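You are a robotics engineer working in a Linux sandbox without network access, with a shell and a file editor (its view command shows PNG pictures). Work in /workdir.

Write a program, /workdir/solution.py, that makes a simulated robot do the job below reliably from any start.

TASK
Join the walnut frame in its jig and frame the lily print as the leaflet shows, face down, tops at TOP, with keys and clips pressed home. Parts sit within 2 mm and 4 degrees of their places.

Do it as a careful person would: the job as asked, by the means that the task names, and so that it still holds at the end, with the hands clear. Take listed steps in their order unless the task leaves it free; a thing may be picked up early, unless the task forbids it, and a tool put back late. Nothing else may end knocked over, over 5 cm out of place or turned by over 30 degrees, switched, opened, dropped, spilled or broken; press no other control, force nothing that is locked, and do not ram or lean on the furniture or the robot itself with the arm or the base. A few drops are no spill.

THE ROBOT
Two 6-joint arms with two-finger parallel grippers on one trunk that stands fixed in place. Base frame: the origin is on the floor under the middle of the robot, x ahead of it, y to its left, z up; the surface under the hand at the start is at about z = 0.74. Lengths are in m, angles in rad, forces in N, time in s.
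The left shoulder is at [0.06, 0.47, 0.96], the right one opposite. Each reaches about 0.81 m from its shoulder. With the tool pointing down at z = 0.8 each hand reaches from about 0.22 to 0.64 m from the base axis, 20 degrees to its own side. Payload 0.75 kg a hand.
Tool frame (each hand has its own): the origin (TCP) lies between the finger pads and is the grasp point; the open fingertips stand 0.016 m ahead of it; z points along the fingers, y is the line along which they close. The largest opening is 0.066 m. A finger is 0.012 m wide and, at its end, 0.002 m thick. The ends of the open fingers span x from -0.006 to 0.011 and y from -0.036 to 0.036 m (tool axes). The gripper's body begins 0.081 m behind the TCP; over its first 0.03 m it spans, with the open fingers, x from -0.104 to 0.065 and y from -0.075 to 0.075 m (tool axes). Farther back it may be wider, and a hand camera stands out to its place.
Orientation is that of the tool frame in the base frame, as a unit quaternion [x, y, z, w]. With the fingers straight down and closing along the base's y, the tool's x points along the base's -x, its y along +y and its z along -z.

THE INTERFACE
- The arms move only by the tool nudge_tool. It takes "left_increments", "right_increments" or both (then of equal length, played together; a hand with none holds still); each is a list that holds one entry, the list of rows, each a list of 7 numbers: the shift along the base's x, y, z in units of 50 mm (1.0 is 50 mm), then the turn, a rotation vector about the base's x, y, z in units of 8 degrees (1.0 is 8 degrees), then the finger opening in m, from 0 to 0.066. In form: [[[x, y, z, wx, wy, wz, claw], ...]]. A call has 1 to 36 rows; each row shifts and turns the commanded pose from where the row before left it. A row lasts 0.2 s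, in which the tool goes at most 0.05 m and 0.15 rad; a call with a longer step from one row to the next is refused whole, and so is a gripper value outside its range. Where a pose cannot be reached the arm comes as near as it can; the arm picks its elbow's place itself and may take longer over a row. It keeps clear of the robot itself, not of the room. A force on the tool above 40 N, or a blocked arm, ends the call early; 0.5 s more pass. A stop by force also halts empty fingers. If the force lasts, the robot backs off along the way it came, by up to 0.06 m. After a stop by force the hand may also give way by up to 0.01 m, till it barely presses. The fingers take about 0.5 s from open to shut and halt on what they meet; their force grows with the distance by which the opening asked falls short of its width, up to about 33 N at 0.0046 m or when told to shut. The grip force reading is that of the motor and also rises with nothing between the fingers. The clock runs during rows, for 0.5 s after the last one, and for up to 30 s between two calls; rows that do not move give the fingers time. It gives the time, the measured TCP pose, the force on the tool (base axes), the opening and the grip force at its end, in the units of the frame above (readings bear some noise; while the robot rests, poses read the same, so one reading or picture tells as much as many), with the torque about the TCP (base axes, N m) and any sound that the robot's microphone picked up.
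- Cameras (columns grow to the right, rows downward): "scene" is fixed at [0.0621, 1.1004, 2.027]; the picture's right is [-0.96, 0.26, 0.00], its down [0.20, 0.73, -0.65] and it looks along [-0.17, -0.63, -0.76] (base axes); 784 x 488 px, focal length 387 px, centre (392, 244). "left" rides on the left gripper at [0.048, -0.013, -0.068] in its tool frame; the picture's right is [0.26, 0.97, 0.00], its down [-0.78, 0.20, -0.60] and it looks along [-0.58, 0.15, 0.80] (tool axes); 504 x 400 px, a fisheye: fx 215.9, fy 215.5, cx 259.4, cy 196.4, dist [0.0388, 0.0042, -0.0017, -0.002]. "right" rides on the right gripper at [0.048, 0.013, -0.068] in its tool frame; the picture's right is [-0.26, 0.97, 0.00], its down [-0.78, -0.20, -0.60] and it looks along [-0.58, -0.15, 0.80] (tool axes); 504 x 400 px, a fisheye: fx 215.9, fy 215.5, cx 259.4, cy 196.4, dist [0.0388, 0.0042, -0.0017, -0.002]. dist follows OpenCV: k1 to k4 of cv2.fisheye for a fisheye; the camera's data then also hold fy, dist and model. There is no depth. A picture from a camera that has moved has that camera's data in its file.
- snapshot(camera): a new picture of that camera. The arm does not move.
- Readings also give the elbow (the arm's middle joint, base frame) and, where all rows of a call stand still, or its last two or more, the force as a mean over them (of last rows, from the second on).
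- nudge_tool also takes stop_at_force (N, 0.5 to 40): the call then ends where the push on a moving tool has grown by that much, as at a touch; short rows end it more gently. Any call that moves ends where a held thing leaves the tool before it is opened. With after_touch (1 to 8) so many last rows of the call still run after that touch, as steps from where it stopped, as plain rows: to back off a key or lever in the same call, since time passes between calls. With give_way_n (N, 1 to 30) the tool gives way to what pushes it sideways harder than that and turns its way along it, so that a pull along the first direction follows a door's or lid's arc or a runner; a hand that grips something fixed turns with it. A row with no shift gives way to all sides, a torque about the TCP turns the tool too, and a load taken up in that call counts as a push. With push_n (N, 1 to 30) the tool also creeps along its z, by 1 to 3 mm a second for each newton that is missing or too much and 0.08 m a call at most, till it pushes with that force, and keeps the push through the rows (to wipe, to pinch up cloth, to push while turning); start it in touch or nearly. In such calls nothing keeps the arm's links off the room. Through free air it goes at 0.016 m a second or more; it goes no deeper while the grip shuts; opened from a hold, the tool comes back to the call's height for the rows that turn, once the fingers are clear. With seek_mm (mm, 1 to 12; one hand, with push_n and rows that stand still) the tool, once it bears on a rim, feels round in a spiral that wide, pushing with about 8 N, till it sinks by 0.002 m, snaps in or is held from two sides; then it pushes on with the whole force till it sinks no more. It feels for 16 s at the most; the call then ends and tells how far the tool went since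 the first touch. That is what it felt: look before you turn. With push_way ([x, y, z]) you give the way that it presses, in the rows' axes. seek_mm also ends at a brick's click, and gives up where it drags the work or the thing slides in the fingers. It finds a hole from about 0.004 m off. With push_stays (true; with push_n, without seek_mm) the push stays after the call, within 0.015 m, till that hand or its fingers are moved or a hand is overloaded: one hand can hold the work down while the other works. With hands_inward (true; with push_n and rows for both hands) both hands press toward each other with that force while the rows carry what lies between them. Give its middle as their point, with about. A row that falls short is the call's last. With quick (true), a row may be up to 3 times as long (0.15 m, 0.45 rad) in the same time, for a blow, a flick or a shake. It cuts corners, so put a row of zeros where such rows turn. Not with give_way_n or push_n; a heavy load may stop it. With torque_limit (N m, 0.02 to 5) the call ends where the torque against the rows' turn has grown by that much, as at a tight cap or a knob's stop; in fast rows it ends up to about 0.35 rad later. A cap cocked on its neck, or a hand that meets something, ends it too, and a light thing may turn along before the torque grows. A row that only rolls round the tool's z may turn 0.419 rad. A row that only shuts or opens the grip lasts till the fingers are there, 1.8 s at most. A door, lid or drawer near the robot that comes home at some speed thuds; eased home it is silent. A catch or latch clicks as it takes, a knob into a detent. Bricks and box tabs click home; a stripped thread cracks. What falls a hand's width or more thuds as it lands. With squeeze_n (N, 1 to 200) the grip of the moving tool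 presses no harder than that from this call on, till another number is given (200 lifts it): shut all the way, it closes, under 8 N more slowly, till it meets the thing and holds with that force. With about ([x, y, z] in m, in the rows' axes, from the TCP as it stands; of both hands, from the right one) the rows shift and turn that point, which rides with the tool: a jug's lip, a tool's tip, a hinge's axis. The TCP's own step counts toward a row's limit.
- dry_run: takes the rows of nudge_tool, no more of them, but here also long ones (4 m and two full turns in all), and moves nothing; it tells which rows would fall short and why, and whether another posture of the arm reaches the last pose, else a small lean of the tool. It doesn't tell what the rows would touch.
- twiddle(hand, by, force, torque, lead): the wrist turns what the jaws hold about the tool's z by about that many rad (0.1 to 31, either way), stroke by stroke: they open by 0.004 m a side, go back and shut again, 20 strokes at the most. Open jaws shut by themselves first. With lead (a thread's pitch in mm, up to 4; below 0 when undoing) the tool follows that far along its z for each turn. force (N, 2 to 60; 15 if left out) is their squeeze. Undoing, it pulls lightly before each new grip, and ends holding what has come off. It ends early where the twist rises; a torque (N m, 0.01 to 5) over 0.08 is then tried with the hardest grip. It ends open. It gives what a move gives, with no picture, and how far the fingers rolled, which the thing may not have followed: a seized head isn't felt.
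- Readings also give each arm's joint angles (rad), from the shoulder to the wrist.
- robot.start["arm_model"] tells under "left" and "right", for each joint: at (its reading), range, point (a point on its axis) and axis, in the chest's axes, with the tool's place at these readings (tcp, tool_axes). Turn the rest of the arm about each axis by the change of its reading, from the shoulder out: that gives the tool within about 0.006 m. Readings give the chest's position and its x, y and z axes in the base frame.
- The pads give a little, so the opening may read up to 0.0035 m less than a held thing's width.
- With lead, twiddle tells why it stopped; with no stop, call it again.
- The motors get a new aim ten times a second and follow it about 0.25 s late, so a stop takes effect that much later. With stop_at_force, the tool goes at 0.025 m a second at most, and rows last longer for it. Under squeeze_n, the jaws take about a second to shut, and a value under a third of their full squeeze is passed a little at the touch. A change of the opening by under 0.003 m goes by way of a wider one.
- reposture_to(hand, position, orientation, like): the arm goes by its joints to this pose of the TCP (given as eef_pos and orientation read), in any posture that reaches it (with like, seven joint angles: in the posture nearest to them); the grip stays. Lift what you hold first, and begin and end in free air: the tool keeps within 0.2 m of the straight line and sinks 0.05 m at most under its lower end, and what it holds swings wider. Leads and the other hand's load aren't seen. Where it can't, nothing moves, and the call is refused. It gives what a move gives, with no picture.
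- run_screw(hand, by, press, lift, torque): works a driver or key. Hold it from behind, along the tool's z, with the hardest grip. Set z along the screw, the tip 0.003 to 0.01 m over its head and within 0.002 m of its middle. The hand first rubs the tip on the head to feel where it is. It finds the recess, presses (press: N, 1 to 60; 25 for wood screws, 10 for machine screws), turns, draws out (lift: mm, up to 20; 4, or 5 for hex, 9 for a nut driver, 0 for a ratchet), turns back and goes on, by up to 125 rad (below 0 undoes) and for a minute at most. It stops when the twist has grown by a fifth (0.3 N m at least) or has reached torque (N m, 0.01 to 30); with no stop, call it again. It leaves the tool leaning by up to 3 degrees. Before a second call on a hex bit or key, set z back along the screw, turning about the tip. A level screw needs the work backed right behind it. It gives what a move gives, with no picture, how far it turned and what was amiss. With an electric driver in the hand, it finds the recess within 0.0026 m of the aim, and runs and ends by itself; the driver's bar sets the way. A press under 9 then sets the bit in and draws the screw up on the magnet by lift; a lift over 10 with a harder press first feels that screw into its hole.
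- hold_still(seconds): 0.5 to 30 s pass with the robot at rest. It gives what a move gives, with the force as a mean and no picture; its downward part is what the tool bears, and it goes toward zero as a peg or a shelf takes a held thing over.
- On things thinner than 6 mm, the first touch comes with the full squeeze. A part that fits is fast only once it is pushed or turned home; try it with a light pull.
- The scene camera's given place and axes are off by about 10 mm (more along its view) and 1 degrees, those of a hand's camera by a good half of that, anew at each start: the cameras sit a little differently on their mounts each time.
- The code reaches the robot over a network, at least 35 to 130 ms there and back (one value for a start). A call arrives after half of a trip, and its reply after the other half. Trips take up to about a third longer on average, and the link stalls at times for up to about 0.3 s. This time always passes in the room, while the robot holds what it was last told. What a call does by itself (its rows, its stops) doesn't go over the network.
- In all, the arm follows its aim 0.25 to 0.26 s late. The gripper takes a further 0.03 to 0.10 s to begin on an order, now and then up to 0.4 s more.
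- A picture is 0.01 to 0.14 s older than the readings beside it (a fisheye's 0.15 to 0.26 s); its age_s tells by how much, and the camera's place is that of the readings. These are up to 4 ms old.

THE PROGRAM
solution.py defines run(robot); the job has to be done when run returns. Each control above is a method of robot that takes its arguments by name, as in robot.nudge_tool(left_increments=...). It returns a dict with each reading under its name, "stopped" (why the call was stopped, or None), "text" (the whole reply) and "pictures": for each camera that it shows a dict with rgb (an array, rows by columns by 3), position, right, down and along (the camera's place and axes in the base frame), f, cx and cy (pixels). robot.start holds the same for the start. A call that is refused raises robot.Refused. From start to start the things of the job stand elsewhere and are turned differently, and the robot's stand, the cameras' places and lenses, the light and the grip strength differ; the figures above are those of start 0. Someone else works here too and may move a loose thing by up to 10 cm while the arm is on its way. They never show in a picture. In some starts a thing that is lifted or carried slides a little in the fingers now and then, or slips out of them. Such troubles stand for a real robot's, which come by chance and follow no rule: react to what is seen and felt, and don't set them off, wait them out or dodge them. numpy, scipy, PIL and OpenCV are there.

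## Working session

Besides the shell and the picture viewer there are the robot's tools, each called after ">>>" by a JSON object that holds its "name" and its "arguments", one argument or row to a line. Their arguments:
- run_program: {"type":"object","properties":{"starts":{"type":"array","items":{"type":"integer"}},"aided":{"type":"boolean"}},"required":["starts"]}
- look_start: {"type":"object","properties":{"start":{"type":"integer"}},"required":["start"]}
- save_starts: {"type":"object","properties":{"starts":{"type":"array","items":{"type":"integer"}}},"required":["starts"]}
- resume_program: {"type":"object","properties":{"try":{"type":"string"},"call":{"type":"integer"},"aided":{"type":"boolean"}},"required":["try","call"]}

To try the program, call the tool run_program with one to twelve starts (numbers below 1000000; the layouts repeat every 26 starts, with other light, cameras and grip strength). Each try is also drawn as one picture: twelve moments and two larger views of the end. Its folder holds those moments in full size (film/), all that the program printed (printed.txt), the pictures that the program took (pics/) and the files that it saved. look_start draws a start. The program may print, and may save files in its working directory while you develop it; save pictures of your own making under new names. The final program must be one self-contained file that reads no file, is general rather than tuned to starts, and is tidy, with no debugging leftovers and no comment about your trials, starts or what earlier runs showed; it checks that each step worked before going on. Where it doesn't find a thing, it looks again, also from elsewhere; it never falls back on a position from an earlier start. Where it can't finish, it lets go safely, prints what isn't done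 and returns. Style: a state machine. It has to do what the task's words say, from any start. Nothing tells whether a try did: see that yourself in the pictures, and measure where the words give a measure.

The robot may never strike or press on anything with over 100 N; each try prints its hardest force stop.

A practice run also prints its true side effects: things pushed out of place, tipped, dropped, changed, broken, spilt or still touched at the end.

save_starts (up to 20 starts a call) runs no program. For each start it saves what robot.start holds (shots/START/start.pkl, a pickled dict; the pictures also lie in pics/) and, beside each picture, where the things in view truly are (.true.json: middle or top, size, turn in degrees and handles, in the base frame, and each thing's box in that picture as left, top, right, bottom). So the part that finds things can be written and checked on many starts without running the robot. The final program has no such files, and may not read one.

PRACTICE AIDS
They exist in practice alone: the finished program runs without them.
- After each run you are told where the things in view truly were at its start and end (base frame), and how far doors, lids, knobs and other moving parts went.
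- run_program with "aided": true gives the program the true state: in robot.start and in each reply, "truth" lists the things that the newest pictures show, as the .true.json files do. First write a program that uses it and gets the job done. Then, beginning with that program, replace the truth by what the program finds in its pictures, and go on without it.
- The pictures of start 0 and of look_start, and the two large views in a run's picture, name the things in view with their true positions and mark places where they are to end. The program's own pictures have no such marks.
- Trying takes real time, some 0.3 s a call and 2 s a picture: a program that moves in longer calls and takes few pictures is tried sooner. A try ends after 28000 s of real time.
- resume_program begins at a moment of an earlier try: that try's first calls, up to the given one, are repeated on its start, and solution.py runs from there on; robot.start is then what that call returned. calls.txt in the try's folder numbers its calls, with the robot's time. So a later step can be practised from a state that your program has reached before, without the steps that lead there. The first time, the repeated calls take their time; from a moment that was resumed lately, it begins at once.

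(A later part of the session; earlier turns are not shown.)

View /workdir/v/a.png

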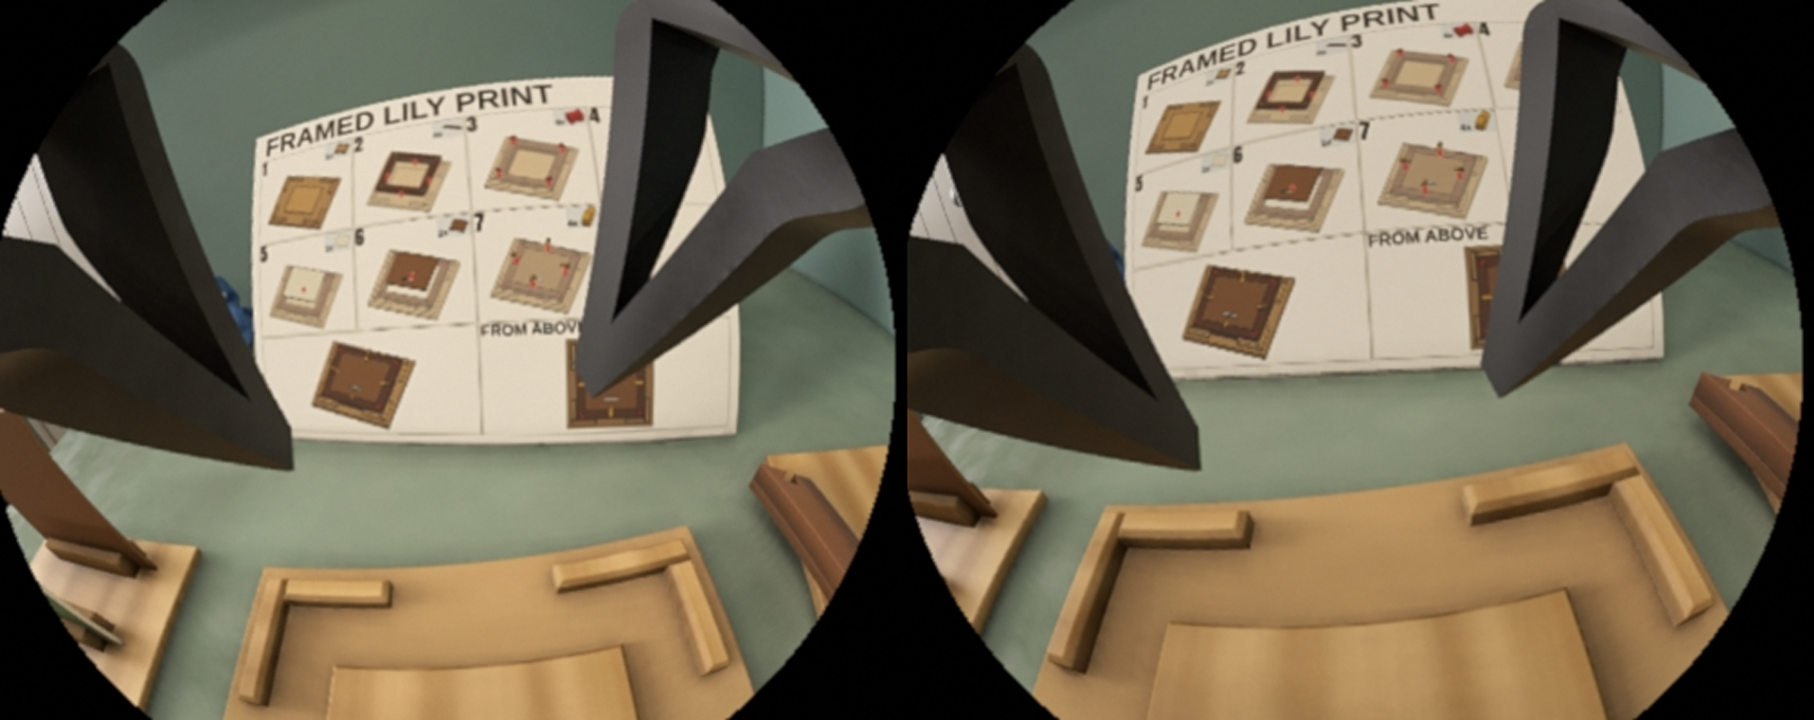

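```bash
mkdir -p /workdir/src /workdir/exp && cd /workdir && cat > src/a_kin.py <<'E'
import cv2
import numpy as np
from scipy import ndimage
from scipy.spatial.transform import Rotation

HANDS = ("left", "right")
X, Y, Z = np.eye(3)


# ---------------------------------------------------------------- geometry

def unit(v):
    v = np.asarray(v, float)
    return v / np.maximum(np.linalg.norm(v, axis=-1, keepdims=True), 1e-12)


def norm(v):
    return float(np.linalg.norm(v))


def rot(vector):
    return cv2.Rodrigues(np.asarray(vector, float))[0]


def rotvec(matrix):
    return Rotation.from_matrix(matrix[:3, :3]).as_rotvec()


def turn(axis, degrees):
    return rot(unit(axis) * np.radians(degrees))


def pose(position=(0, 0, 0), rotation=None):
    T = np.eye(4)
    T[:3, 3] = position
    if rotation is not None:
        T[:3, :3] = rotation
    return T


def inv(T):
    return pose(-T[:3, :3].T @ T[:3, 3], T[:3, :3].T)


def apply(T, points):
    return np.asarray(points, float) @ T[:3, :3].T + T[:3, 3]


def shifted(T, by):
    return pose(T[:3, 3] + np.asarray(by, float), T[:3, :3])


def turned_about(T, point, rotation):
    return pose(point + rotation @ (T[:3, 3] - point), rotation @ T[:3, :3])


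def between(A, B, t):
    return pose(A[:3, 3] + t * (B[:3, 3] - A[:3, 3]),
                rot(t * rotvec(B[:3, :3] @ A[:3, :3].T)) @ A[:3, :3])


def gap(A, B):
    """Distance (m) and angle (degrees) between two poses."""
    return norm(A[:3, 3] - B[:3, 3]), np.degrees(norm(rotvec(A[:3, :3] @ B[:3, :3].T)))


def wrap(angle):
    return (angle + np.pi) % (2 * np.pi) - np.pi


def tool_axes(along, closing):
    """Tool orientation with the fingers along one direction, closing along another."""
    z = unit(along)
    y = unit(np.asarray(closing, float) - z * np.dot(z, closing))
    return np.column_stack([np.cross(y, z), y, z])


# -------------------------------------------------------------- kinematics

class Kinematics:
    """Closed-form model of one arm: waist, shoulder, elbow and a spherical wrist."""

    UPPER, FORE, TOOL, KINK = 0.30585, 0.300, 0.1998, 0.19595

    def __init__(self, hand, start):
        model = start["arm_model"][hand]
        self.side = 1.0 if hand == "right" else -1.0
        self.shoulder = np.round(np.array(start["chest position"]) + model["point"][1], 3)
        self.limits = np.delete(np.array(model["range"]), 2, axis=0)

    def frames(self, q):
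        """Tool pose, and a point on and the direction of each joint's axis."""
        s = self.side
        waist = rot(Z * q[0] * s)
        elbow = self.shoulder + waist @ rot(Y * (q[1] + self.KINK)) @ Z * self.UPPER
        fore = waist @ rot(Y * (q[1] + q[2]))
        wrist = elbow + fore[:, 2] * self.FORE
        rolled = fore @ rot(Z * q[3] * s)
        bent = rolled @ rot(Y * q[4])
        tool = pose(wrist + bent[:, 2] * self.TOOL, bent @ rot(Z * q[5] * s))
        points = np.array([self.shoulder, self.shoulder, elbow, wrist, wrist, wrist])
        axes = np.array([Z * s, waist[:, 1], waist[:, 1], fore[:, 2] * s, rolled[:, 1], bent[:, 2] * s])
        return tool, points, axes

    def forward(self, q):
        return self.frames(q)[0]

    def jacobian(self, q):
        tool, points, axes = self.frames(q)
        return np.vstack([np.cross(axes, tool[:3, 3] - points).T, axes.T])

    def stretch(self, T):
        """Distance from the shoulder to the wrist."""
        return norm(T[:3, 3] - T[:3, 2] * self.TOOL - self.shoulder)

    def inverse(self, T, near=None):
        """Joint angles for a tool pose, elbow up; None where it is out of reach."""
        d = T[:3, 3] - T[:3, 2] * self.TOOL - self.shoulder
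        cosine = (d @ d - self.UPPER ** 2 - self.FORE ** 2) / (2 * self.UPPER * self.FORE)
        if abs(cosine) > 1:
            return None
        bend = np.arccos(cosine)
        azimuth = np.arctan2(d[1], d[0])
        lean = np.arctan2(np.hypot(d[0], d[1]), d[2])
        lean -= np.arctan2(self.FORE * np.sin(bend), self.UPPER + self.FORE * cosine)
        W = (rot(Z * azimuth) @ rot(Y * (lean + bend))).T @ T[:3, :3]
        options = []
        for flip in (1, -1):
            options.append(np.array([
                azimuth * self.side, lean - self.KINK, bend + self.KINK,
                np.arctan2(flip * W[1, 2], flip * W[0, 2]) * self.side,
                flip * np.arccos(np.clip(W[2, 2], -1, 1)),
                np.arctan2(flip * W[2, 1], -flip * W[2, 0]) * self.side]))
        if near is None:
            return options[0]
        return min(options, key=lambda q: norm(q - near))
E
cat > t1.py <<'E'
exec(open('src/a_kin.py').read())
import pickle
np.set_printoptions(precision=4,suppress=True,linewidth=200)
for s in [0,1,8]:
  d=pickle.load(open(f'shots/{s}/start.pkl','rb'))
  for h in HANDS:
    k=Kinematics(h,d);m=d['arm_model'][h];q=np.delete(m['at'],2)
    T=k.forward(q)
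    print(T[:3,3]-m['tcp']-[0,0,.96],rotvec(T[:3,:3]@np.array(m['tool_axes'])),k.inverse(T)-q)
L=pickle.load(open('runs/003_start0/log.pkl','rb'))
for r in L:
  if 'time' in r:
    h='right';k=Kinematics(h,L[0]);q=np.delete(r[h+'_joint angles'],2);T=k.forward(q)
    print(q,T[:3,3]-r[h+'_eef_pos'],rotvec(T[:3,:3]@Rotation.from_quat(r[h+'_orientation']).as_matrix().T),k.stretch(T),r[h+'_contact_force'])
E
python3 t1.py
```

```text
[-0.0001  0.      0.    ] [-0.      0.0008 -0.0008] [ 0. -0.  0. -0. -0.  0.]
[-0.0001 -0.     -0.0001] [0.     0.0008 0.0008] [ 0. -0.  0.  0.  0. -0.]
[-0.0001 -0.     -0.    ] [-0.0001  0.0007 -0.0008] [ 0. -0.  0.  0. -0.  0.]
[-0.0001  0.     -0.    ] [0.     0.0007 0.0008] [ 0. -0.  0. -0. -0.  0.]
[-0.0001  0.     -0.0001] [ 0.0001  0.0008 -0.0007] [ 0.  0.  0. -0. -0.  0.]
[-0.0001  0.      0.    ] [0.     0.0008 0.0008] [ 0. -0.  0.  0.  0.  0.]
[ 0.714  0.145  1.457 -0.002  1.553  0.71 ] [ 0.0003 -0.      0.0001] [-0.0003 -0.0032  0.0001] 0.48936816248126913 [0.7, 0.7, 0.2]
[ 0.714  0.145  1.457 -0.002  1.553  0.71 ] [ 0.0003 -0.0001  0.0001] [-0.0003 -0.0032  0.0001] 0.48936816248126913 [-0.2, -0.6, 0.0]
[ 0.749  0.578  1.129 -0.173  1.138  0.538] [-0.0002 -0.     -0.0003] [-0.0005  0.001   0.0016] 0.5411132560878693 [-8.8, -8.2, -0.2]
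[ 0.707  1.087  0.258 -0.178  1.405  0.436] [ 0.0003 -0.0002 -0.0001] [-0.0022  0.0018  0.0002] 0.6055584699296424 [-5.5, -5.7, 1.2]
[ 0.606  0.752  0.956 -0.157  1.056  0.393] [-0.0005  0.0003  0.0004] [0.0003 0.0004 0.0022] 0.5626300360504034 [18.2, 13.4, -1.4]
[ 0.492  0.597  1.22  -0.112  0.93   0.276] [-0.0001  0.0002 -0.0001] [-0.0018  0.0009  0.0026] 0.5281600348239589 [16.3, 8.7, -0.8]
[ 0.492  0.642  1.332 -0.126  0.745  0.302] [-0.0002  0.0003 -0.0001] [0.0004 0.0022 0.0016] 0.5107201058729889 [1.5, 0.2, 4.8]
[ 0.609  0.777  1.096 -0.173  0.869  0.422] [-0.0006  0.0003 -0.0008] [-0.0019  0.0031  0.0029] 0.5455352236278641 [-13.5, -10.0, 0.5]
[ 0.705  1.002  0.668 -0.195  1.086  0.492] [ 0.0002 -0.0001 -0.0002] [-0.0013  0.0018 -0.0009] 0.5890544980004219 [-16.9, -13.3, -0.6]
[0.74  0.513 1.187 0.058 1.518 0.731] [ 0.     -0.0002 -0.0002] [-0.0004  0.0014 -0.0003] 0.5329851341790203 [11.9, 9.8, -0.3]
```

```bash
cd /workdir && cat > exp/dev.py <<'E'
import pickle, os, time
DOWN=np.diag([-1.,1,-1])
np.set_printoptions(precision=4,suppress=True,linewidth=200)
class Dev:
    def __init__(s,robot):
        s.robot=robot;s.r=robot.start;s.log=[('start',robot.start)]
        s.k={h:Kinematics(h,robot.start) for h in HANDS}
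        s.cmd={h:s.k[h].forward(np.delete(robot.start['arm_model'][h]['at'],2)) for h in HANDS}
        s.g={h:.066 for h in HANDS}
    def read(s,h): return pose(s.r[h+'_eef_pos'],Rotation.from_quat(s.r[h+'_orientation']).as_matrix())
    def q(s,h): return np.delete(s.r[h+'_joint angles'],2)
    def path(s,h,Ts,g=None,**kw):
        if g is not None: s.g[h]=g
        rows=[];A=s.cmd[h]
        for B in Ts:
            rows.append([float(v) for v in list((B[:3,3]-A[:3,3])/.05)+list(np.degrees(rotvec(B[:3,:3]@A[:3,:3].T))/8)+[s.g[h]]]);A=B
        for i in range(0,len(rows),36):
            s.r=s.robot.nudge_tool(**{h+'_increments':[rows[i:i+36]]},**kw)
        s.cmd[h]=A
        s.log.append(('move',h,A,s.g[h],{k:v for k,v in s.r.items() if k!='truth'}))
        if s.r['stopped'] or 'reach' in s.r['text']: print('STOP',s.r['stopped'],s.r['text'].split('right_elbow')[1])
        return s.r
    def go(s,h,T,g=None,wait=2,joint=False,v=.035,**kw):
        A=s.cmd[h];d,a=gap(A,T);n=int(max(d/v,a/7))+1
        if joint:
            k=s.k[h];qa=k.inverse(A);qb=k.inverse(T);n=int(max(n*1.5,np.abs(qa-qb).max()/.09))+1
            Ts=[k.forward(qa+(qb-qa)*(i+1)/n) for i in range(n)]
        else: Ts=[between(A,T,(i+1)/n) for i in range(n)]
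        return s.path(h,Ts+[T]*wait,g,**kw)
    def ok(s,h,T):
        k=s.k[h];q=k.inverse(T)
        return q is not None and k.stretch(T)<.6 and (q>k.limits[:,0]+.05).all() and (q<k.limits[:,1]-.05).all()
    def snap(s,h,tag=''):
        r=s.robot.snapshot(camera=h)
        s.log.append(('pic',h,tag,r['pictures'][h],{k:v for k,v in s.r.items() if k not in('truth','pictures')},r.get('truth'),dict(s.cmd)))
        return r['pictures'][h]
    def save(s): pickle.dump(s.log,open('log.pkl','wb'))
E
cat > exp/e1.py <<'E'
def run(robot):
    print(os.getcwd(),os.cpu_count(),os.path.exists('/workdir/src'),time.time())
    D=Dev(robot)
    def view(h,tag,tgt,yaw,tilt,up=.04,back=0.):
        R=turn(Z,yaw)@turn(Y,-tilt)@DOWN
        T=pose(np.array(tgt)+Z*up-turn(Z,yaw)@X*back,R)
        if not D.ok(h,T): print('skip',tag,yaw,tilt);return
        D.go(h,T);D.snap(h,tag)
    D.go('left',pose([.3,.3,.95],turn(Y,-20)@DOWN))
    for yaw,tilt,back in[(0,0,0),(0,-25,0),(0,25,.05),(70,0,.01),(-70,0,.01),(45,20,.05),(-45,20,.05)]:
        view('right','railend',[.40,-.241,.775],yaw,tilt,.035,back)
    for yaw,tilt,back in[(0,0,0),(-90,0,.02),(-90,25,.06),(90,0,.02)]:
        view('right','railmid',[.495,-.241,.775],yaw,tilt,.035,back)
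    for yaw,tilt,back in[(0,0,0),(45,20,.06),(-100,0,.03),(130,0,.03)]:
        view('right','jigcorner',[.40,-.116,.775],yaw,tilt,.035,back)
    for yaw,tilt,up in[(0,0,.1),(30,0,.2),(90,0,.1)]:
        view('right','jig',[.44,-.05,.775],yaw,tilt,up,0)
    D.go('right',pose([.3,-.3,.95],DOWN))
    for yaw,tilt,back in[(0,0,0),(0,-25,0),(0,25,.03),(70,0,.01),(-70,0,.01),(-130,0,.01)]:
        view('left','key',[.315,.247,.756],yaw,tilt,.035,back)
    for yaw,tilt,back in[(0,10,0),(0,35,.03),(70,0,.01),(-70,0,.01),(-130,0,.01)]:
        view('left','clip17',[.37,.38,.765],yaw,tilt,.035,back)
    for yaw,tilt,back in[(0,35,0),(0,45,.04),(-50,35,.03),(50,35,.03)]:
        view('left','clip0',[.42,.324,.77],yaw,tilt,.03,back)
    view('left','sheets',[.36,.3,.85],0,35,.03,0)
    view('left','sheets',[.45,.3,.95],0,15,.03,0)
    view('left','sheets',[.56,.3,.93],0,0,.03,0)
    view('left','sheets',[.58,.42,.93],-90,0,.03,0)
    D.go('left',pose([.35,.3,1.0],DOWN))
    D.go('left',pose([.35,.1,.9],DOWN))
    for yaw in (0,-90,-180):
        D.go('left',pose([.35,.1,.9],turn(Z,yaw)@DOWN))
        view('right','grip',[.35,-.1,1.05],105,50,0,0)
    D.go('left',pose([.35,.1,.9],turn(Z,-90)@DOWN),0.0)
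    D.snap('right','grip');D.snap('left','shut')
    D.save();print(time.time())
E
cat src/a_kin.py exp/dev.py exp/e1.py > solution.py
```

```text
(no output)
```

>>> {"name": "run_program", "arguments": {
  "starts": [4],
  "aided": true
}}

```text
start 4: the program ran to its end; ended at 147 s after 88 calls; force stops 0; side effects: none; picture: runs/004_start4/film.png
truly, at the start (base frame, m): mitred rail middle [0.495, -0.241, 0.763], turned 0.0 degrees; mitred rail middle [0.501, -0.309, 0.763], turned -178.0 degrees; mitred rail middle [0.553, -0.499, 0.752], turned 13.0 degrees; mitred rail middle [0.57, -0.394, 0.763], turned 162.0 degrees; acrylic pane middle [0.497, 0.299, 0.831], turned -90.0 degrees; lily pond print middle [0.56, 0.299, 0.831], turned -90.0 degrees; hardboard back middle [0.626, 0.299, 0.831], turned -90.0 degrees; dovetail key middle [0.362, 0.42, 0.748], turned 24.0 degrees; retaining clip middle [0.37, 0.38, 0.758], turned 57.0 degrees; dovetail key middle [0.314, 0.345, 0.748], turned -143.0 degrees; retaining clip middle [0.428, 0.324, 0.761], turned -90.0 degrees; dovetail key middle [0.315, 0.247, 0.748], turned 153.0 degrees; retaining clip middle [0.428, 0.274, 0.761], turned -90.0 degrees; dovetail key middle [0.358, 0.193, 0.759], turned -115.0 degrees; retaining clip middle [0.481, 0.158, 0.745], turned 137.0 degrees; squaring jig middle [0.5, -0.016, 0.755], turned -90.0 degrees
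truly, at the end (base frame, m): mitred rail middle [0.495, -0.241, 0.763], turned 0.0 degrees; mitred rail middle [0.53, -0.301, 0.763], turned -178.0 degrees; mitred rail middle [0.553, -0.499, 0.752], turned 13.0 degrees; mitred rail middle [0.57, -0.394, 0.763], turned 162.0 degrees; acrylic pane middle [0.497, 0.299, 0.831], turned -90.0 degrees; lily pond print middle [0.56, 0.299, 0.831], turned -90.0 degrees; hardboard back middle [0.626, 0.299, 0.831], turned -90.0 degrees; dovetail key middle [0.314, 0.345, 0.748], turned -143.0 degrees; retaining clip middle [0.428, 0.324, 0.761], turned -90.0 degrees; dovetail key middle [0.315, 0.247, 0.748], turned 153.0 degrees; retaining clip middle [0.428, 0.274, 0.761], turned -90.0 degrees; dovetail key middle [0.358, 0.193, 0.759], turned -115.0 degrees; retaining clip middle [0.481, 0.158, 0.745], turned 137.0 degrees; squaring jig middle [0.5, -0.016, 0.755], turned -90.0 degrees; sheet board middle [0.495, 0.299, 0.756], turned -90.0 degrees; moulding board middle [0.495, -0.331, 0.745], turned -90.0 degrees
/workdir/runs/004_start4 2 True 1797946551.875389
STOP None : [0.2276, -0.2906, 1.1416]
right hand out of reach, approached as far as the arm can: row 5 (row 5: joint 6 at its end (1 is at the shoulder); short by 0.002 m and 0.105 rad)
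right joints allow a turn about the tool's z of: [0.0, -6.109]
chest position: [0.0001, 0.0, 0.9597]
chest axes: [[1.0, 0.0, 0.0], [0.0, 1.0, 0.0], [0.0, 0.0, 1.0]]
STOP None : [0.2276, -0.2906, 1.1416]
right hand out of reach, approached as far as the arm can: row 1 (row 1: joint 6 at its end (1 is at the shoulder); short by 0.006 m and 0.105 rad)
right joints allow a turn about the tool's z of: [0.0, -6.109]
chest position: [0.0001, 0.0, 0.9597]
chest axes: [[1.0, 0.0, 0.0], [0.0, 1.0, 0.0], [0.0, 0.0, 1.0]]
skip jig 30 0
STOP None : [0.0621, -0.471, 1.265]
left joints allow a turn about the tool's z of: [4.189, -4.189]
chest position: [0.0001, 0.0, 0.9597]
chest axes: [[1.0, 0.0, 0.0], [0.0, 1.0, 0.0], [0.0, 0.0, 1.0]]
1797946715.7920399
```

```bash
cd /workdir && cat > sheet.py <<'E'
import sys,pickle,cv2,numpy as np,glob
run=glob.glob(f'runs/{sys.argv[1]}*')[0];tags=sys.argv[2].split(',');cols=int(sys.argv[3]);sc=float(sys.argv[4])
crop=[int(v) for v in sys.argv[5].split(',')] if len(sys.argv)>5 else None
L=[e for e in pickle.load(open(run+'/log.pkl','rb')) if e[0]=='pic']
ims=[]
for i,e in enumerate(L):
    if e[2] in tags or str(i) in tags:
        im=e[3]['rgb'][::-1,::-1,::-1]
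        if crop: im=im[crop[1]:crop[3],crop[0]:crop[2]]
        im=cv2.resize(im,None,fx=sc,fy=sc,interpolation=cv2.INTER_CUBIC)
        cv2.putText(im,f'{i} {e[2]}',(4,16),0,.5,(0,255,255));ims.append(im)
while len(ims)%cols: ims.append(ims[0]*0)
cv2.imwrite('v/a.png',np.vstack([np.hstack(ims[i:i+cols]) for i in range(0,len(ims),cols)]))
E
python3 sheet.py 004 0,1,2,3,4,5,6,7,8 3 1.7 90,110,410,380
```

```text
(no output)
```

View /workdir/v/a.png

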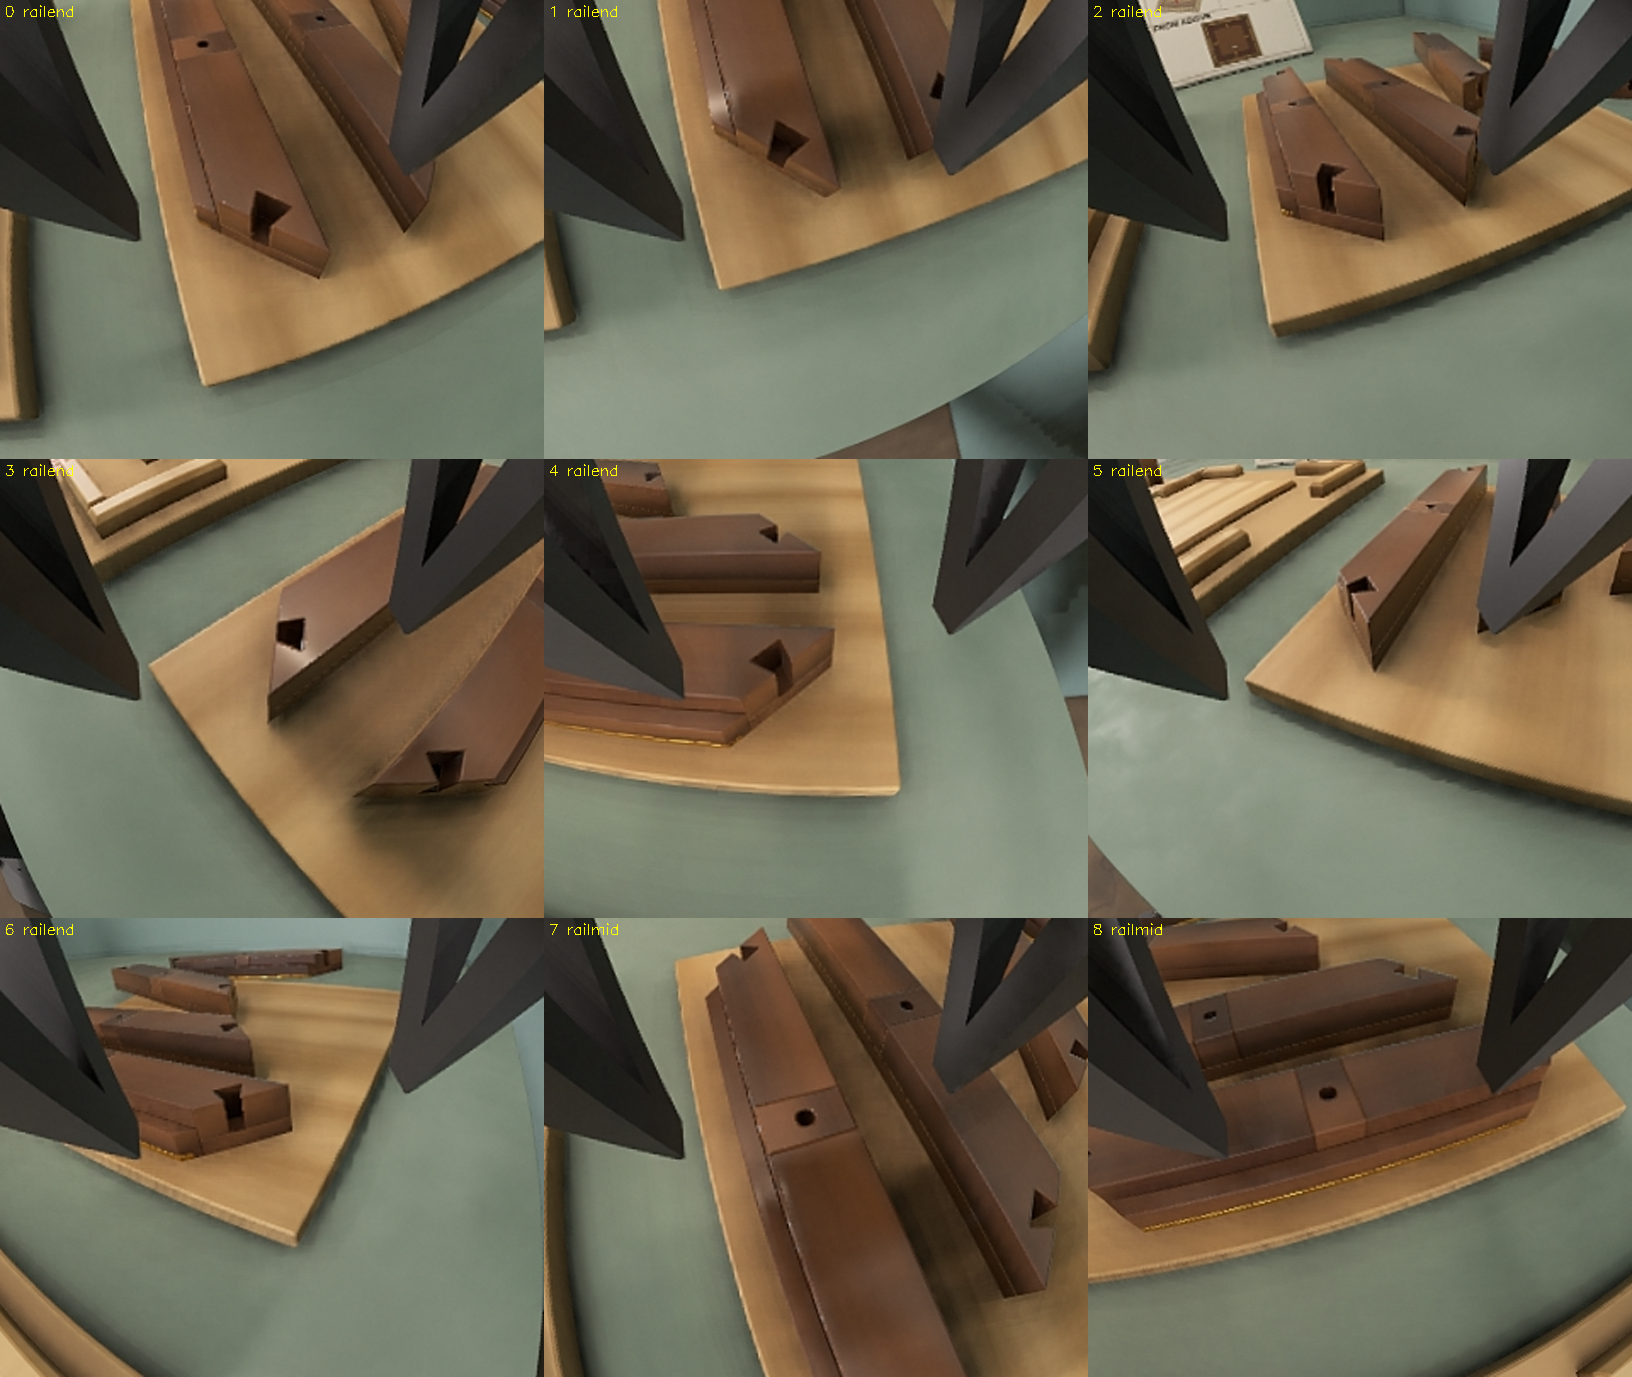

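```bash
cd /workdir && python3 sheet.py 004 key,clip17,clip0 5 2.6 190,170,320,320
```

```text
(no output)
```

View /workdir/v/a.png

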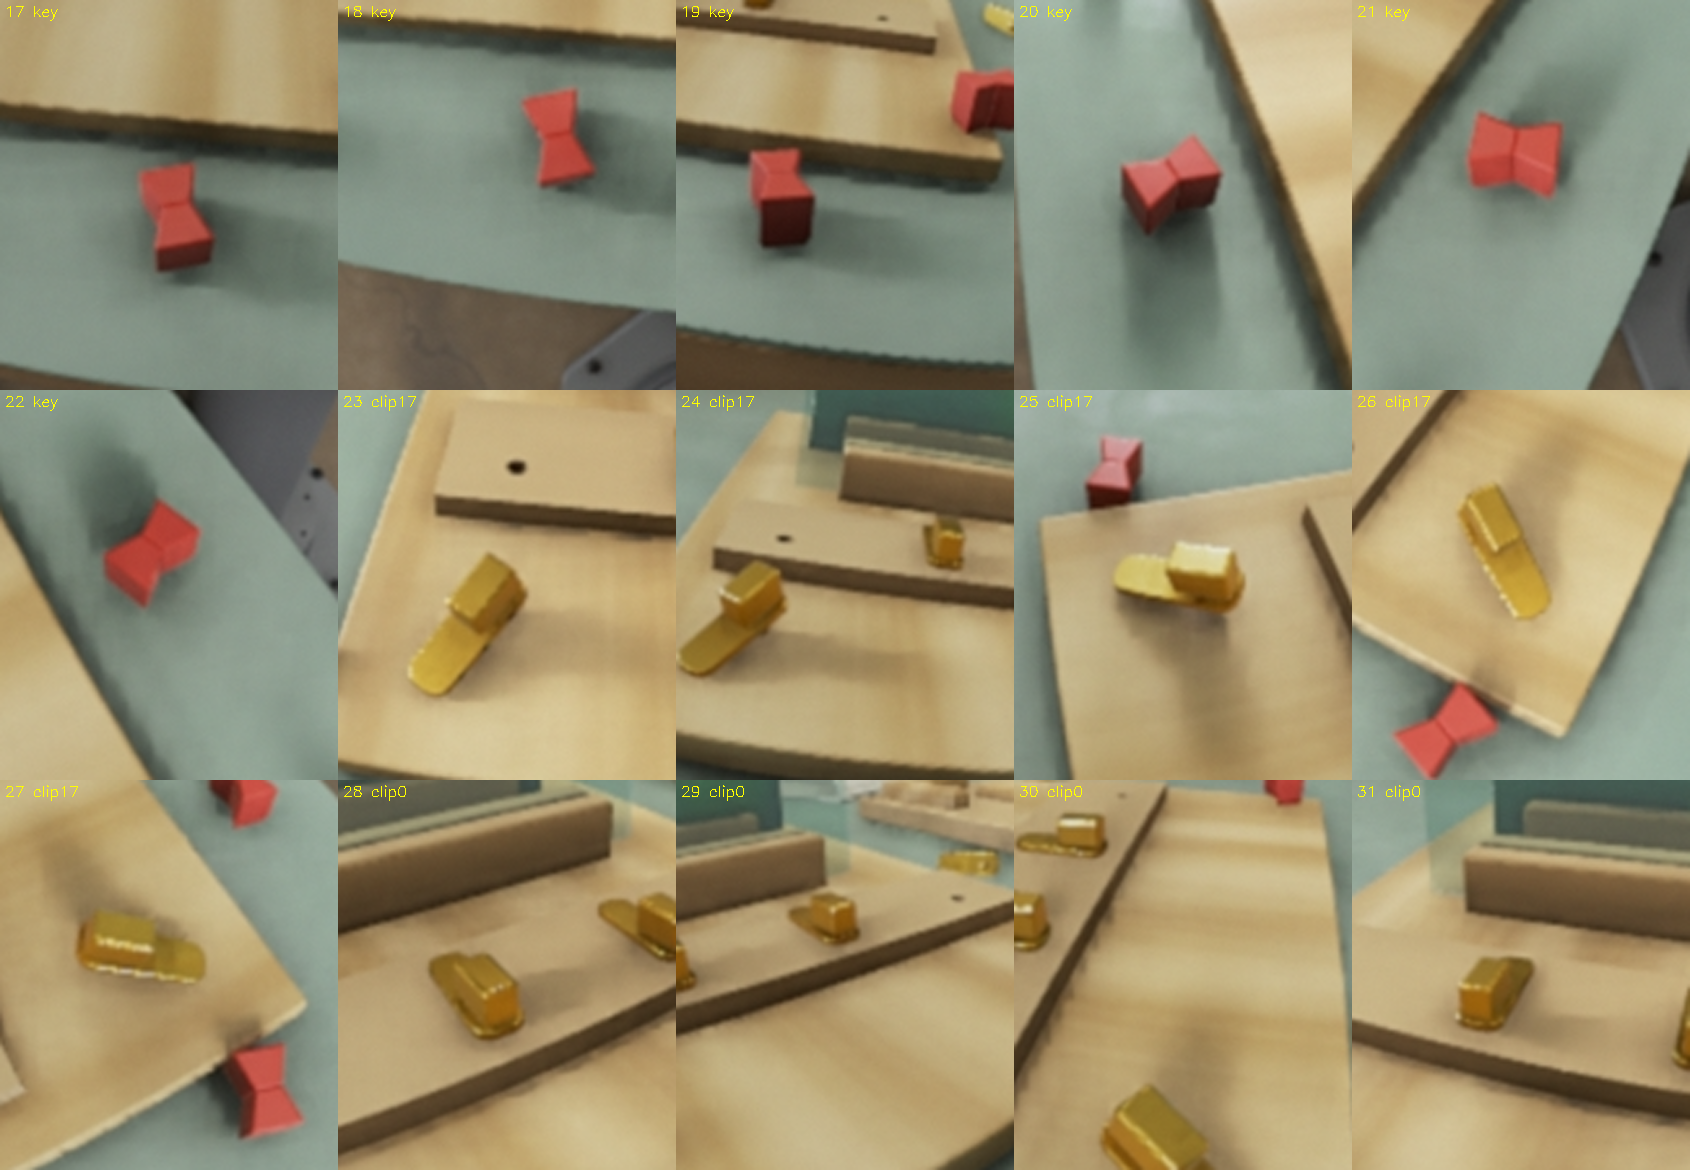

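```bash
cd /workdir && python3 sheet.py 004 11,12,sheets,grip,shut,16 4 1.0
```

```text
(no output)
```

View /workdir/v/a.png

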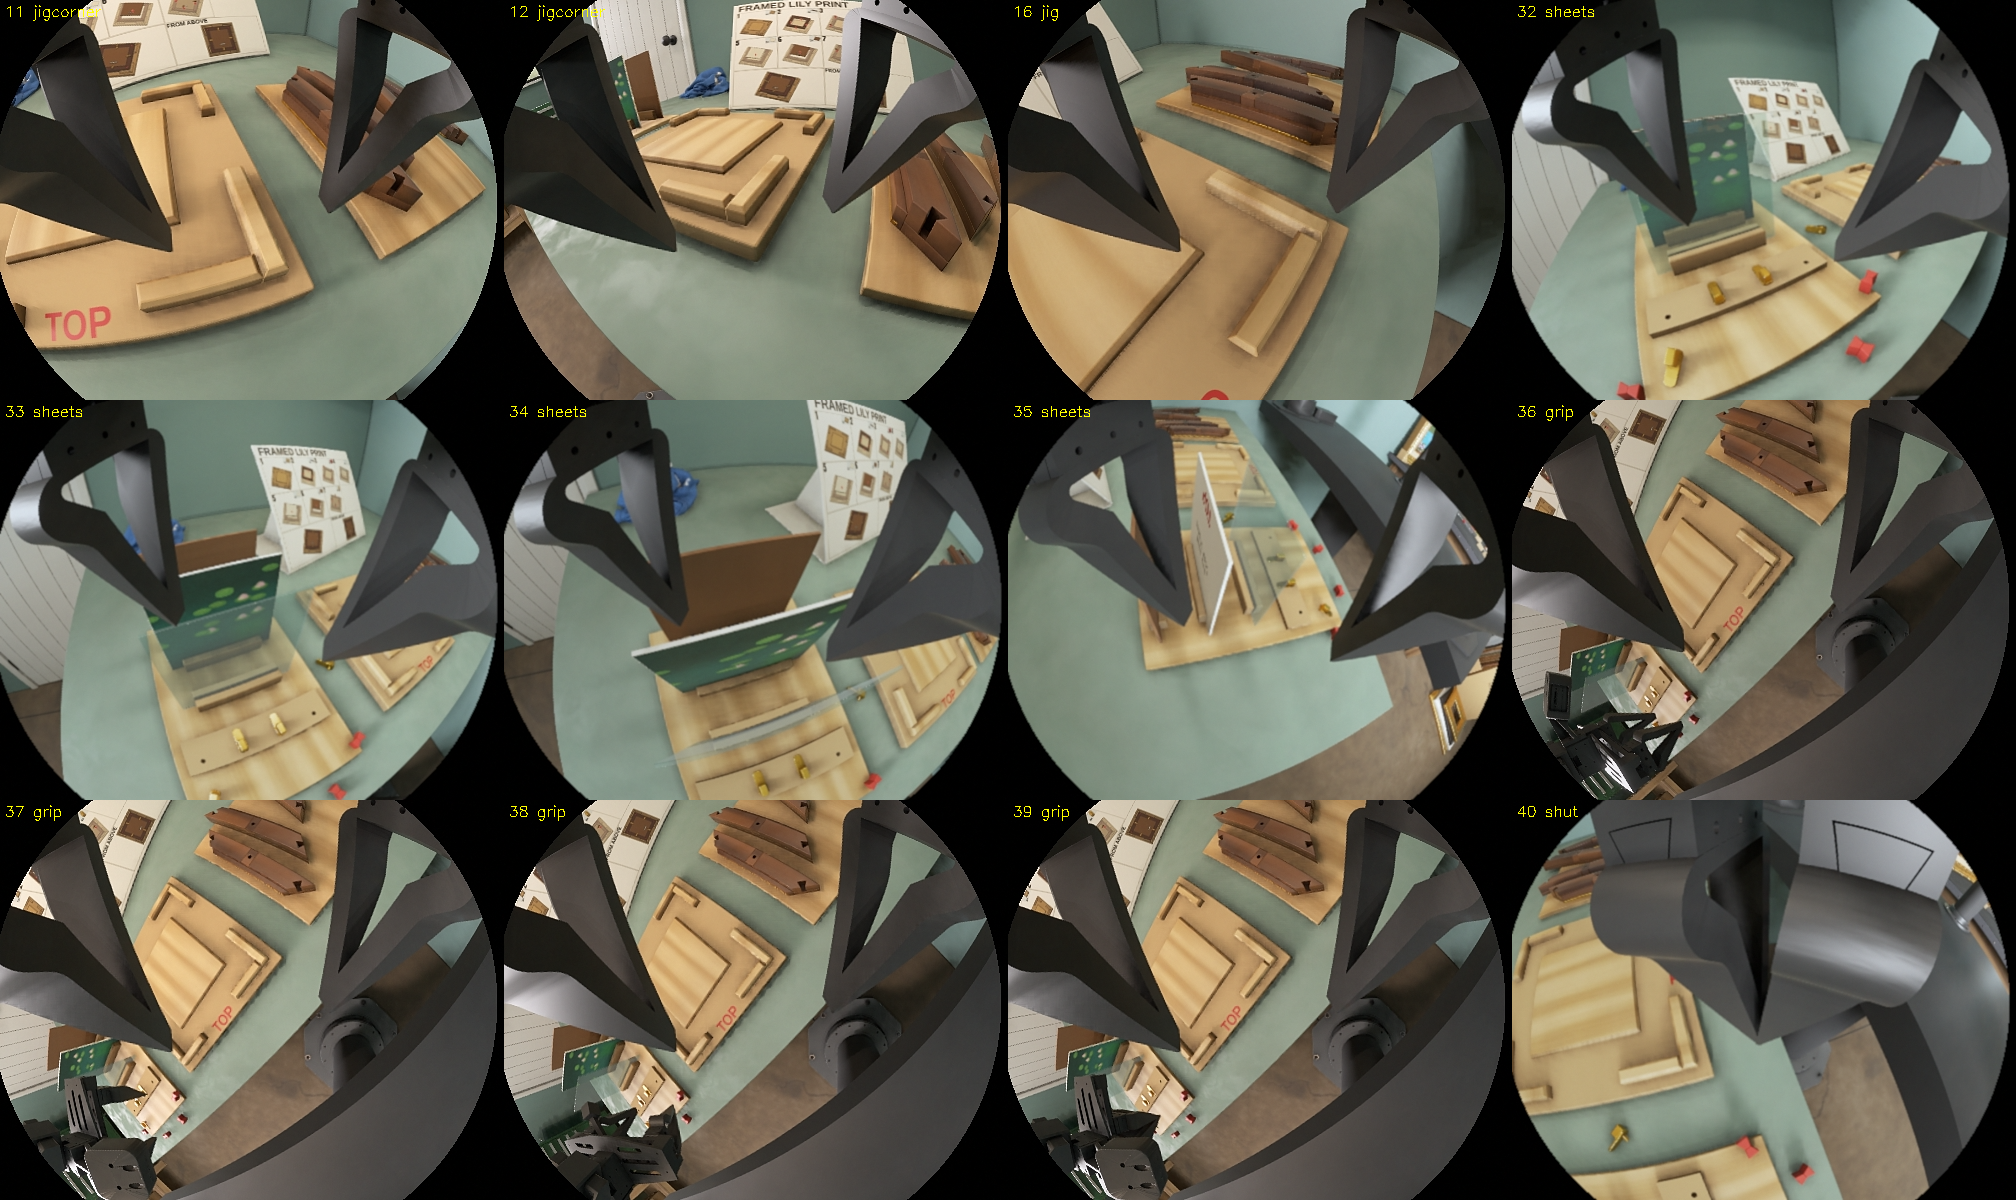

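```bash
cd /workdir && cat > t1.py <<'E'
exec(open('src/a_kin.py').read())
import pickle
np.set_printoptions(precision=1,suppress=True,linewidth=200)
L=pickle.load(open('runs/004_start4/log.pkl','rb'));st=L[0][1]
K={h:Kinematics(h,st) for h in HANDS}
for i,e in enumerate([e for e in L if e[0]=='pic']):
    _,h,tag,p,r,_,cmd=e
    if h=='right' and i>12: continue
    k=K[h];q=np.delete(r[h+'_joint angles'],2);qc=k.inverse(cmd[h])
    T=pose(r[h+'_eef_pos'],Rotation.from_quat(r[h+'_orientation']).as_matrix())
    C=pose(p['position'],np.column_stack([p['right'],p['down'],p['along']]))
    M=inv(T)@C
    tau=k.jacobian(q).T@np.r_[r[h+'_mean force'],r[h+'_ft_torque']]
    print(h[0],(q-qc)*1e3,(k.inverse(T)-qc)*1e3,tau,M[:3,3]*1e3,np.degrees(rotvec(M)))
E
python3 t1.py
```

```text
r [ -7.7 -12.4   5.2   5.   -1.4  -7.7] [ -7.8 -13.6   6.1   3.   -3.5  -5.7] [ 0.1 -1.6 -1.4 -0.  -0.1 -0. ] [ 45.9  13.4 -66.8] [-25.6 -33.4 100.9]
r [ -2.8 -19.4  24.3   4.9  -9.   -2. ] [ -2.7 -18.2  24.    5.2  -8.6  -2.1] [ 0.5  0.7  3.3 -0.3  2.   0. ] [ 46.   13.5 -67.3] [-25.7 -33.5 100.8]
r [-3.3 -4.4  7.9  1.1  1.7 -2.6] [-3.  -4.   9.5 -7.   0.8  4.1] [ 0.3  0.7 -2.6 -0.2 -1.1  0.1] [ 46.4  13.8 -66.5] [-25.5 -33.4 100.9]
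r [ -7.1 -16.5  13.5  24.   14.4 -21.4] [ -8.9 -16.7  11.8  25.8  15.9 -22.3] [ 0.1  0.4  3.1 -0.   1.6 -0. ] [ 46.2  11.7 -66.7] [-25.6 -33.5 100.8]
r [  3.7 -18.7  18.6 -17.    3.5  17. ] [  3.7 -18.4  18.7 -18.3   3.4  19.2] [-0.   0.4  2.4  0.1  1.5  0.1] [ 48.   14.3 -67.1] [-25.7 -33.5 100.8]
r [ -5.8  -0.2   1.2  32.6  21.9 -37.7] [ -7.5  -1.1   1.8  37.6  22.  -40.8] [ 0.1  0.7 -2.8  0.  -1.2 -0.1] [ 46.4  12.4 -66.3] [-25.5 -33.4 100.8]
r [  3.9 -23.1  25.4 -13.    0.2   4.2] [  4.5 -22.1  23.5 -12.    2.    4.3] [-0.8  0.4  3.   0.2  1.5 -0.1] [ 47.5  14.2 -67. ] [-25.7 -33.4 100.8]
r [ -2.6 -19.6  35.8   7.  -17.8  -1.6] [ -2.8 -19.8  37.    7.3 -18.2  -0.6] [ 0.   0.6  3.3 -0.1  2.   0. ] [ 46.2  14.1 -66.7] [-25.7 -33.5 100.8]
r [  7.1 -14.   20.6 -19.    0.9  10.3] [  6.2 -13.4  19.  -18.9   2.4   9.6] [-0.1  0.7  3.2 -0.2  2.1 -0.1] [ 48.4  13.9 -67. ] [-25.8 -33.5 100.9]
r [  6.6  -8.   18.2 -10.5   2.4  -1.4] [  6.8  -6.6  16.  -11.8   5.7   0.3] [-1.   1.2  3.7  0.3  3.1  0. ] [ 48.6  14.3 -67.7] [-25.7 -33.4 100.9]
r [ -5.9  -3.    1.7  16.   27.8 -15.1] [ -6.1  -5.1   2.9  16.1  28.5 -14.3] [0.1 0.8 3.2 0.  2.  0.1] [ 46.7  11.2 -67. ] [-25.6 -33.4 100.9]
r [ -2.6 -17.3  29.5   7.  -12.7  -9.6] [ -3.1 -18.6  30.8   8.2 -13.7  -9.3] [0.  0.9 3.7 0.1 2.3 0. ] [ 46.1  13.4 -67. ] [-25.6 -33.5 100.8]
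r [ -4.7   6.4   2.4  38.7  15.4 -41.5] [ -5.4   5.7   2.9  41.2  15.  -43.9] [ 0.2  1.  -2.8 -0.  -1.4 -0.1] [ 46.2  12.5 -66.6] [-25.6 -33.4 100.8]
l [  0.4 -25.7  25.6   0.   -4.5  -1.6] [ -0.2 -25.9  27.2  -1.8  -5.6   1.3] [ 0.1  0.3  2.4 -0.1  1.6 -0.1] [ 47.5 -14.  -68.5] [-31.1 -24.   72.5]
l [ -0.3 -23.   24.5  -0.4  -9.7   2.2] [  0.2 -24.1  25.1  -0.7 -10.6   5.6] [ 0.5  0.3  2.8 -0.3  1.4 -0. ] [ 47.6 -13.8 -68.5] [-31.1 -24.   72.6]
l [-1.4 -5.8  8.6 -1.3 -1.5 -0.6] [ 0.6 -6.1  9.4 -8.8 -1.   9.8] [ 0.4  0.8 -2.  -0.1 -1.2  0.1] [ 46.9 -13.5 -68.2] [-31.  -24.   72.5]
l [ 15.2 -13.9  12.5 -28.    4.8  37.5] [ 16.7 -14.3  11.6 -30.3   7.1  39.4] [-0.   0.5  2.5 -0.1  1.1 -0. ] [ 48.3 -13.1 -68.5] [-31.1 -23.9  72.4]
l [ -7.9   4.4   0.1  28.   14.9 -28.2] [ -7.5   3.7   0.8  28.4  14.2 -27.9] [ 0.3  0.9 -1.3 -0.  -1.3 -0.1] [ 46.3 -12.6 -68.5] [-31.2 -24.1  72.5]
l [-1.  -5.5 -2.6 17.  32.6 -8.1] [-2.2 -6.  -3.6 18.7 35.4 -9.3] [-0.   0.3  2.7  0.1  1.3  0.1] [ 46.8 -11.7 -68.5] [-31.3 -23.9  72.5]
l [ -4.   -6.1   5.   31.8   3.6 -37. ] [ -2.7  -6.9   5.8  28.7   2.6 -31.7] [ 0.1  0.6 -2.6  0.1 -1.3  0.1] [ 47.2 -13.3 -68.2] [-31.  -24.   72.5]
l [-11.3 -24.1   4.4 -16.2 -14.6   0.4] [ -9.7 -24.6   4.1  -4.9 -15.4  -7.8] [-0.  -0.1 -1.  -0.2  0.1 -0.1] [ 47.  -13.4 -67.9] [-31.  -24.2  72.3]
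l [ 11.5 -19.   13.7 -19.    1.7  16.8] [ 10.3 -18.7  13.9 -21.1   2.5  17.6] [ 0.2  0.2  2.4 -0.1  1.1 -0.1] [ 48.8 -13.7 -68.5] [-31.1 -23.9  72.5]
l [ -9.1  -4.1  -4.8  28.   33.3 -33.4] [ -9.9  -5.   -4.4  30.1  32.  -34.1] [ 0.2  0.6  1.7 -0.   0.5 -0. ] [ 46.3 -12.8 -68.7] [-31.1 -24.1  72.5]
l [ -3.6  -1.6 -15.1   9.   50.1   0.4] [ -3.9  -1.8 -15.1  12.1  51.8  -3.1] [-0.2  0.4  2.7  0.   1.2  0.1] [ 46.6 -11.8 -68.5] [-31.1 -23.9  72.5]Traceback (most recent call last):
  File "/workdir/t1.py", line 13, in <module>
    tau=k.jacobian(q).T@np.r_[r[h+'_mean force'],r[h+'_ft_torque']]
                              ~^^^^^^^^^^^^^^^^^
KeyError: 'left_mean force'
```

```bash
cd /workdir && cat > exp/e2.py <<'E'
def run(robot):
    D=Dev(robot);t0=time.time()
    def rep(h,tag=''):
        T=D.read(h);C=D.cmd[h]
        print(tag,h[0],D.r['time'],'cmd',C[:3,3],'err',((T[:3,3]-C[:3,3])*1e3).round(1),(rotvec(T[:3,:3]@C[:3,:3].T)*1e3).round(0),'q',D.q(h),'F',D.r.get(h+'_mean force'),D.r[h+'_ft_torque'],D.r[h+'_grip_width'],D.r[h+'_gripper_force'])
    h='right';R=turn(Z,30)@turn(Y,-15)@DOWN;p=np.array([.45,-.1,.85])
    D.go(h,pose(p,R),joint=True);rep(h)
    for i in range(2):
        D.r=robot.hold_still(seconds=2+8*i);rep(h,'hold')
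    for ax in (turn(Z,43)@X,turn(Z,43)@Y,Z):
        for d in (1,2,4,8,7,6,4,0,-8,0):
            D.go(h,pose(p+ax*d*1e-3,R),wait=3);rep(h,str(d))
    print(time.time()-t0)
    for g in (.066,.05,.035,.02,.012,.006,0):
        D.go(h,D.cmd[h],g,wait=4);rep(h,'g');D.snap(h,'fing')
    # push on the jig's near fence from inside
    R=DOWN
    D.go(h,pose([.42,-.085,.80],R),0);rep(h)
    D.go(h,pose([.42,-.085,.75],R),0,stop_at_force=6,v=.004);rep(h,'touch');print(D.r['text'].split('right_elbow')[1])
    D.go(h,D.cmd[h],0);rep(h,'still')
    D.cmd[h]=D.read(h)
    D.snap(h,'push')
    D.go(h,shifted(D.cmd[h],[0,0,.004]),0);rep(h,'up')
    for i in range(6):
        D.go(h,shifted(D.cmd[h],[-.012,0,0]),0,v=.004);rep(h,'push')
    D.snap(h,'push');print([t for t in D.log[-1][5] if t['name'][0]=='s'])
    D.go(h,shifted(D.cmd[h],[.06,0,0]),0,v=.01);rep(h)
    D.go(h,shifted(D.cmd[h],[0,0,.1]),.066,v=.02);rep(h)
    D.go('right',pose([.3,-.12,.93],turn(Z,100)@turn(Y,-60)@DOWN),joint=True)
    for yaw,g in ((0,.066),(-90,.066),(-90,0),(90,0)):
        D.go('left',pose([.3,.05,.87],turn(Z,yaw)@DOWN),g,joint=True)
        D.snap('right','grip')
    D.save();print(time.time()-t0)
E
cat src/a_kin.py exp/dev.py exp/e2.py > solution.py
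```

```text
(no output)
```

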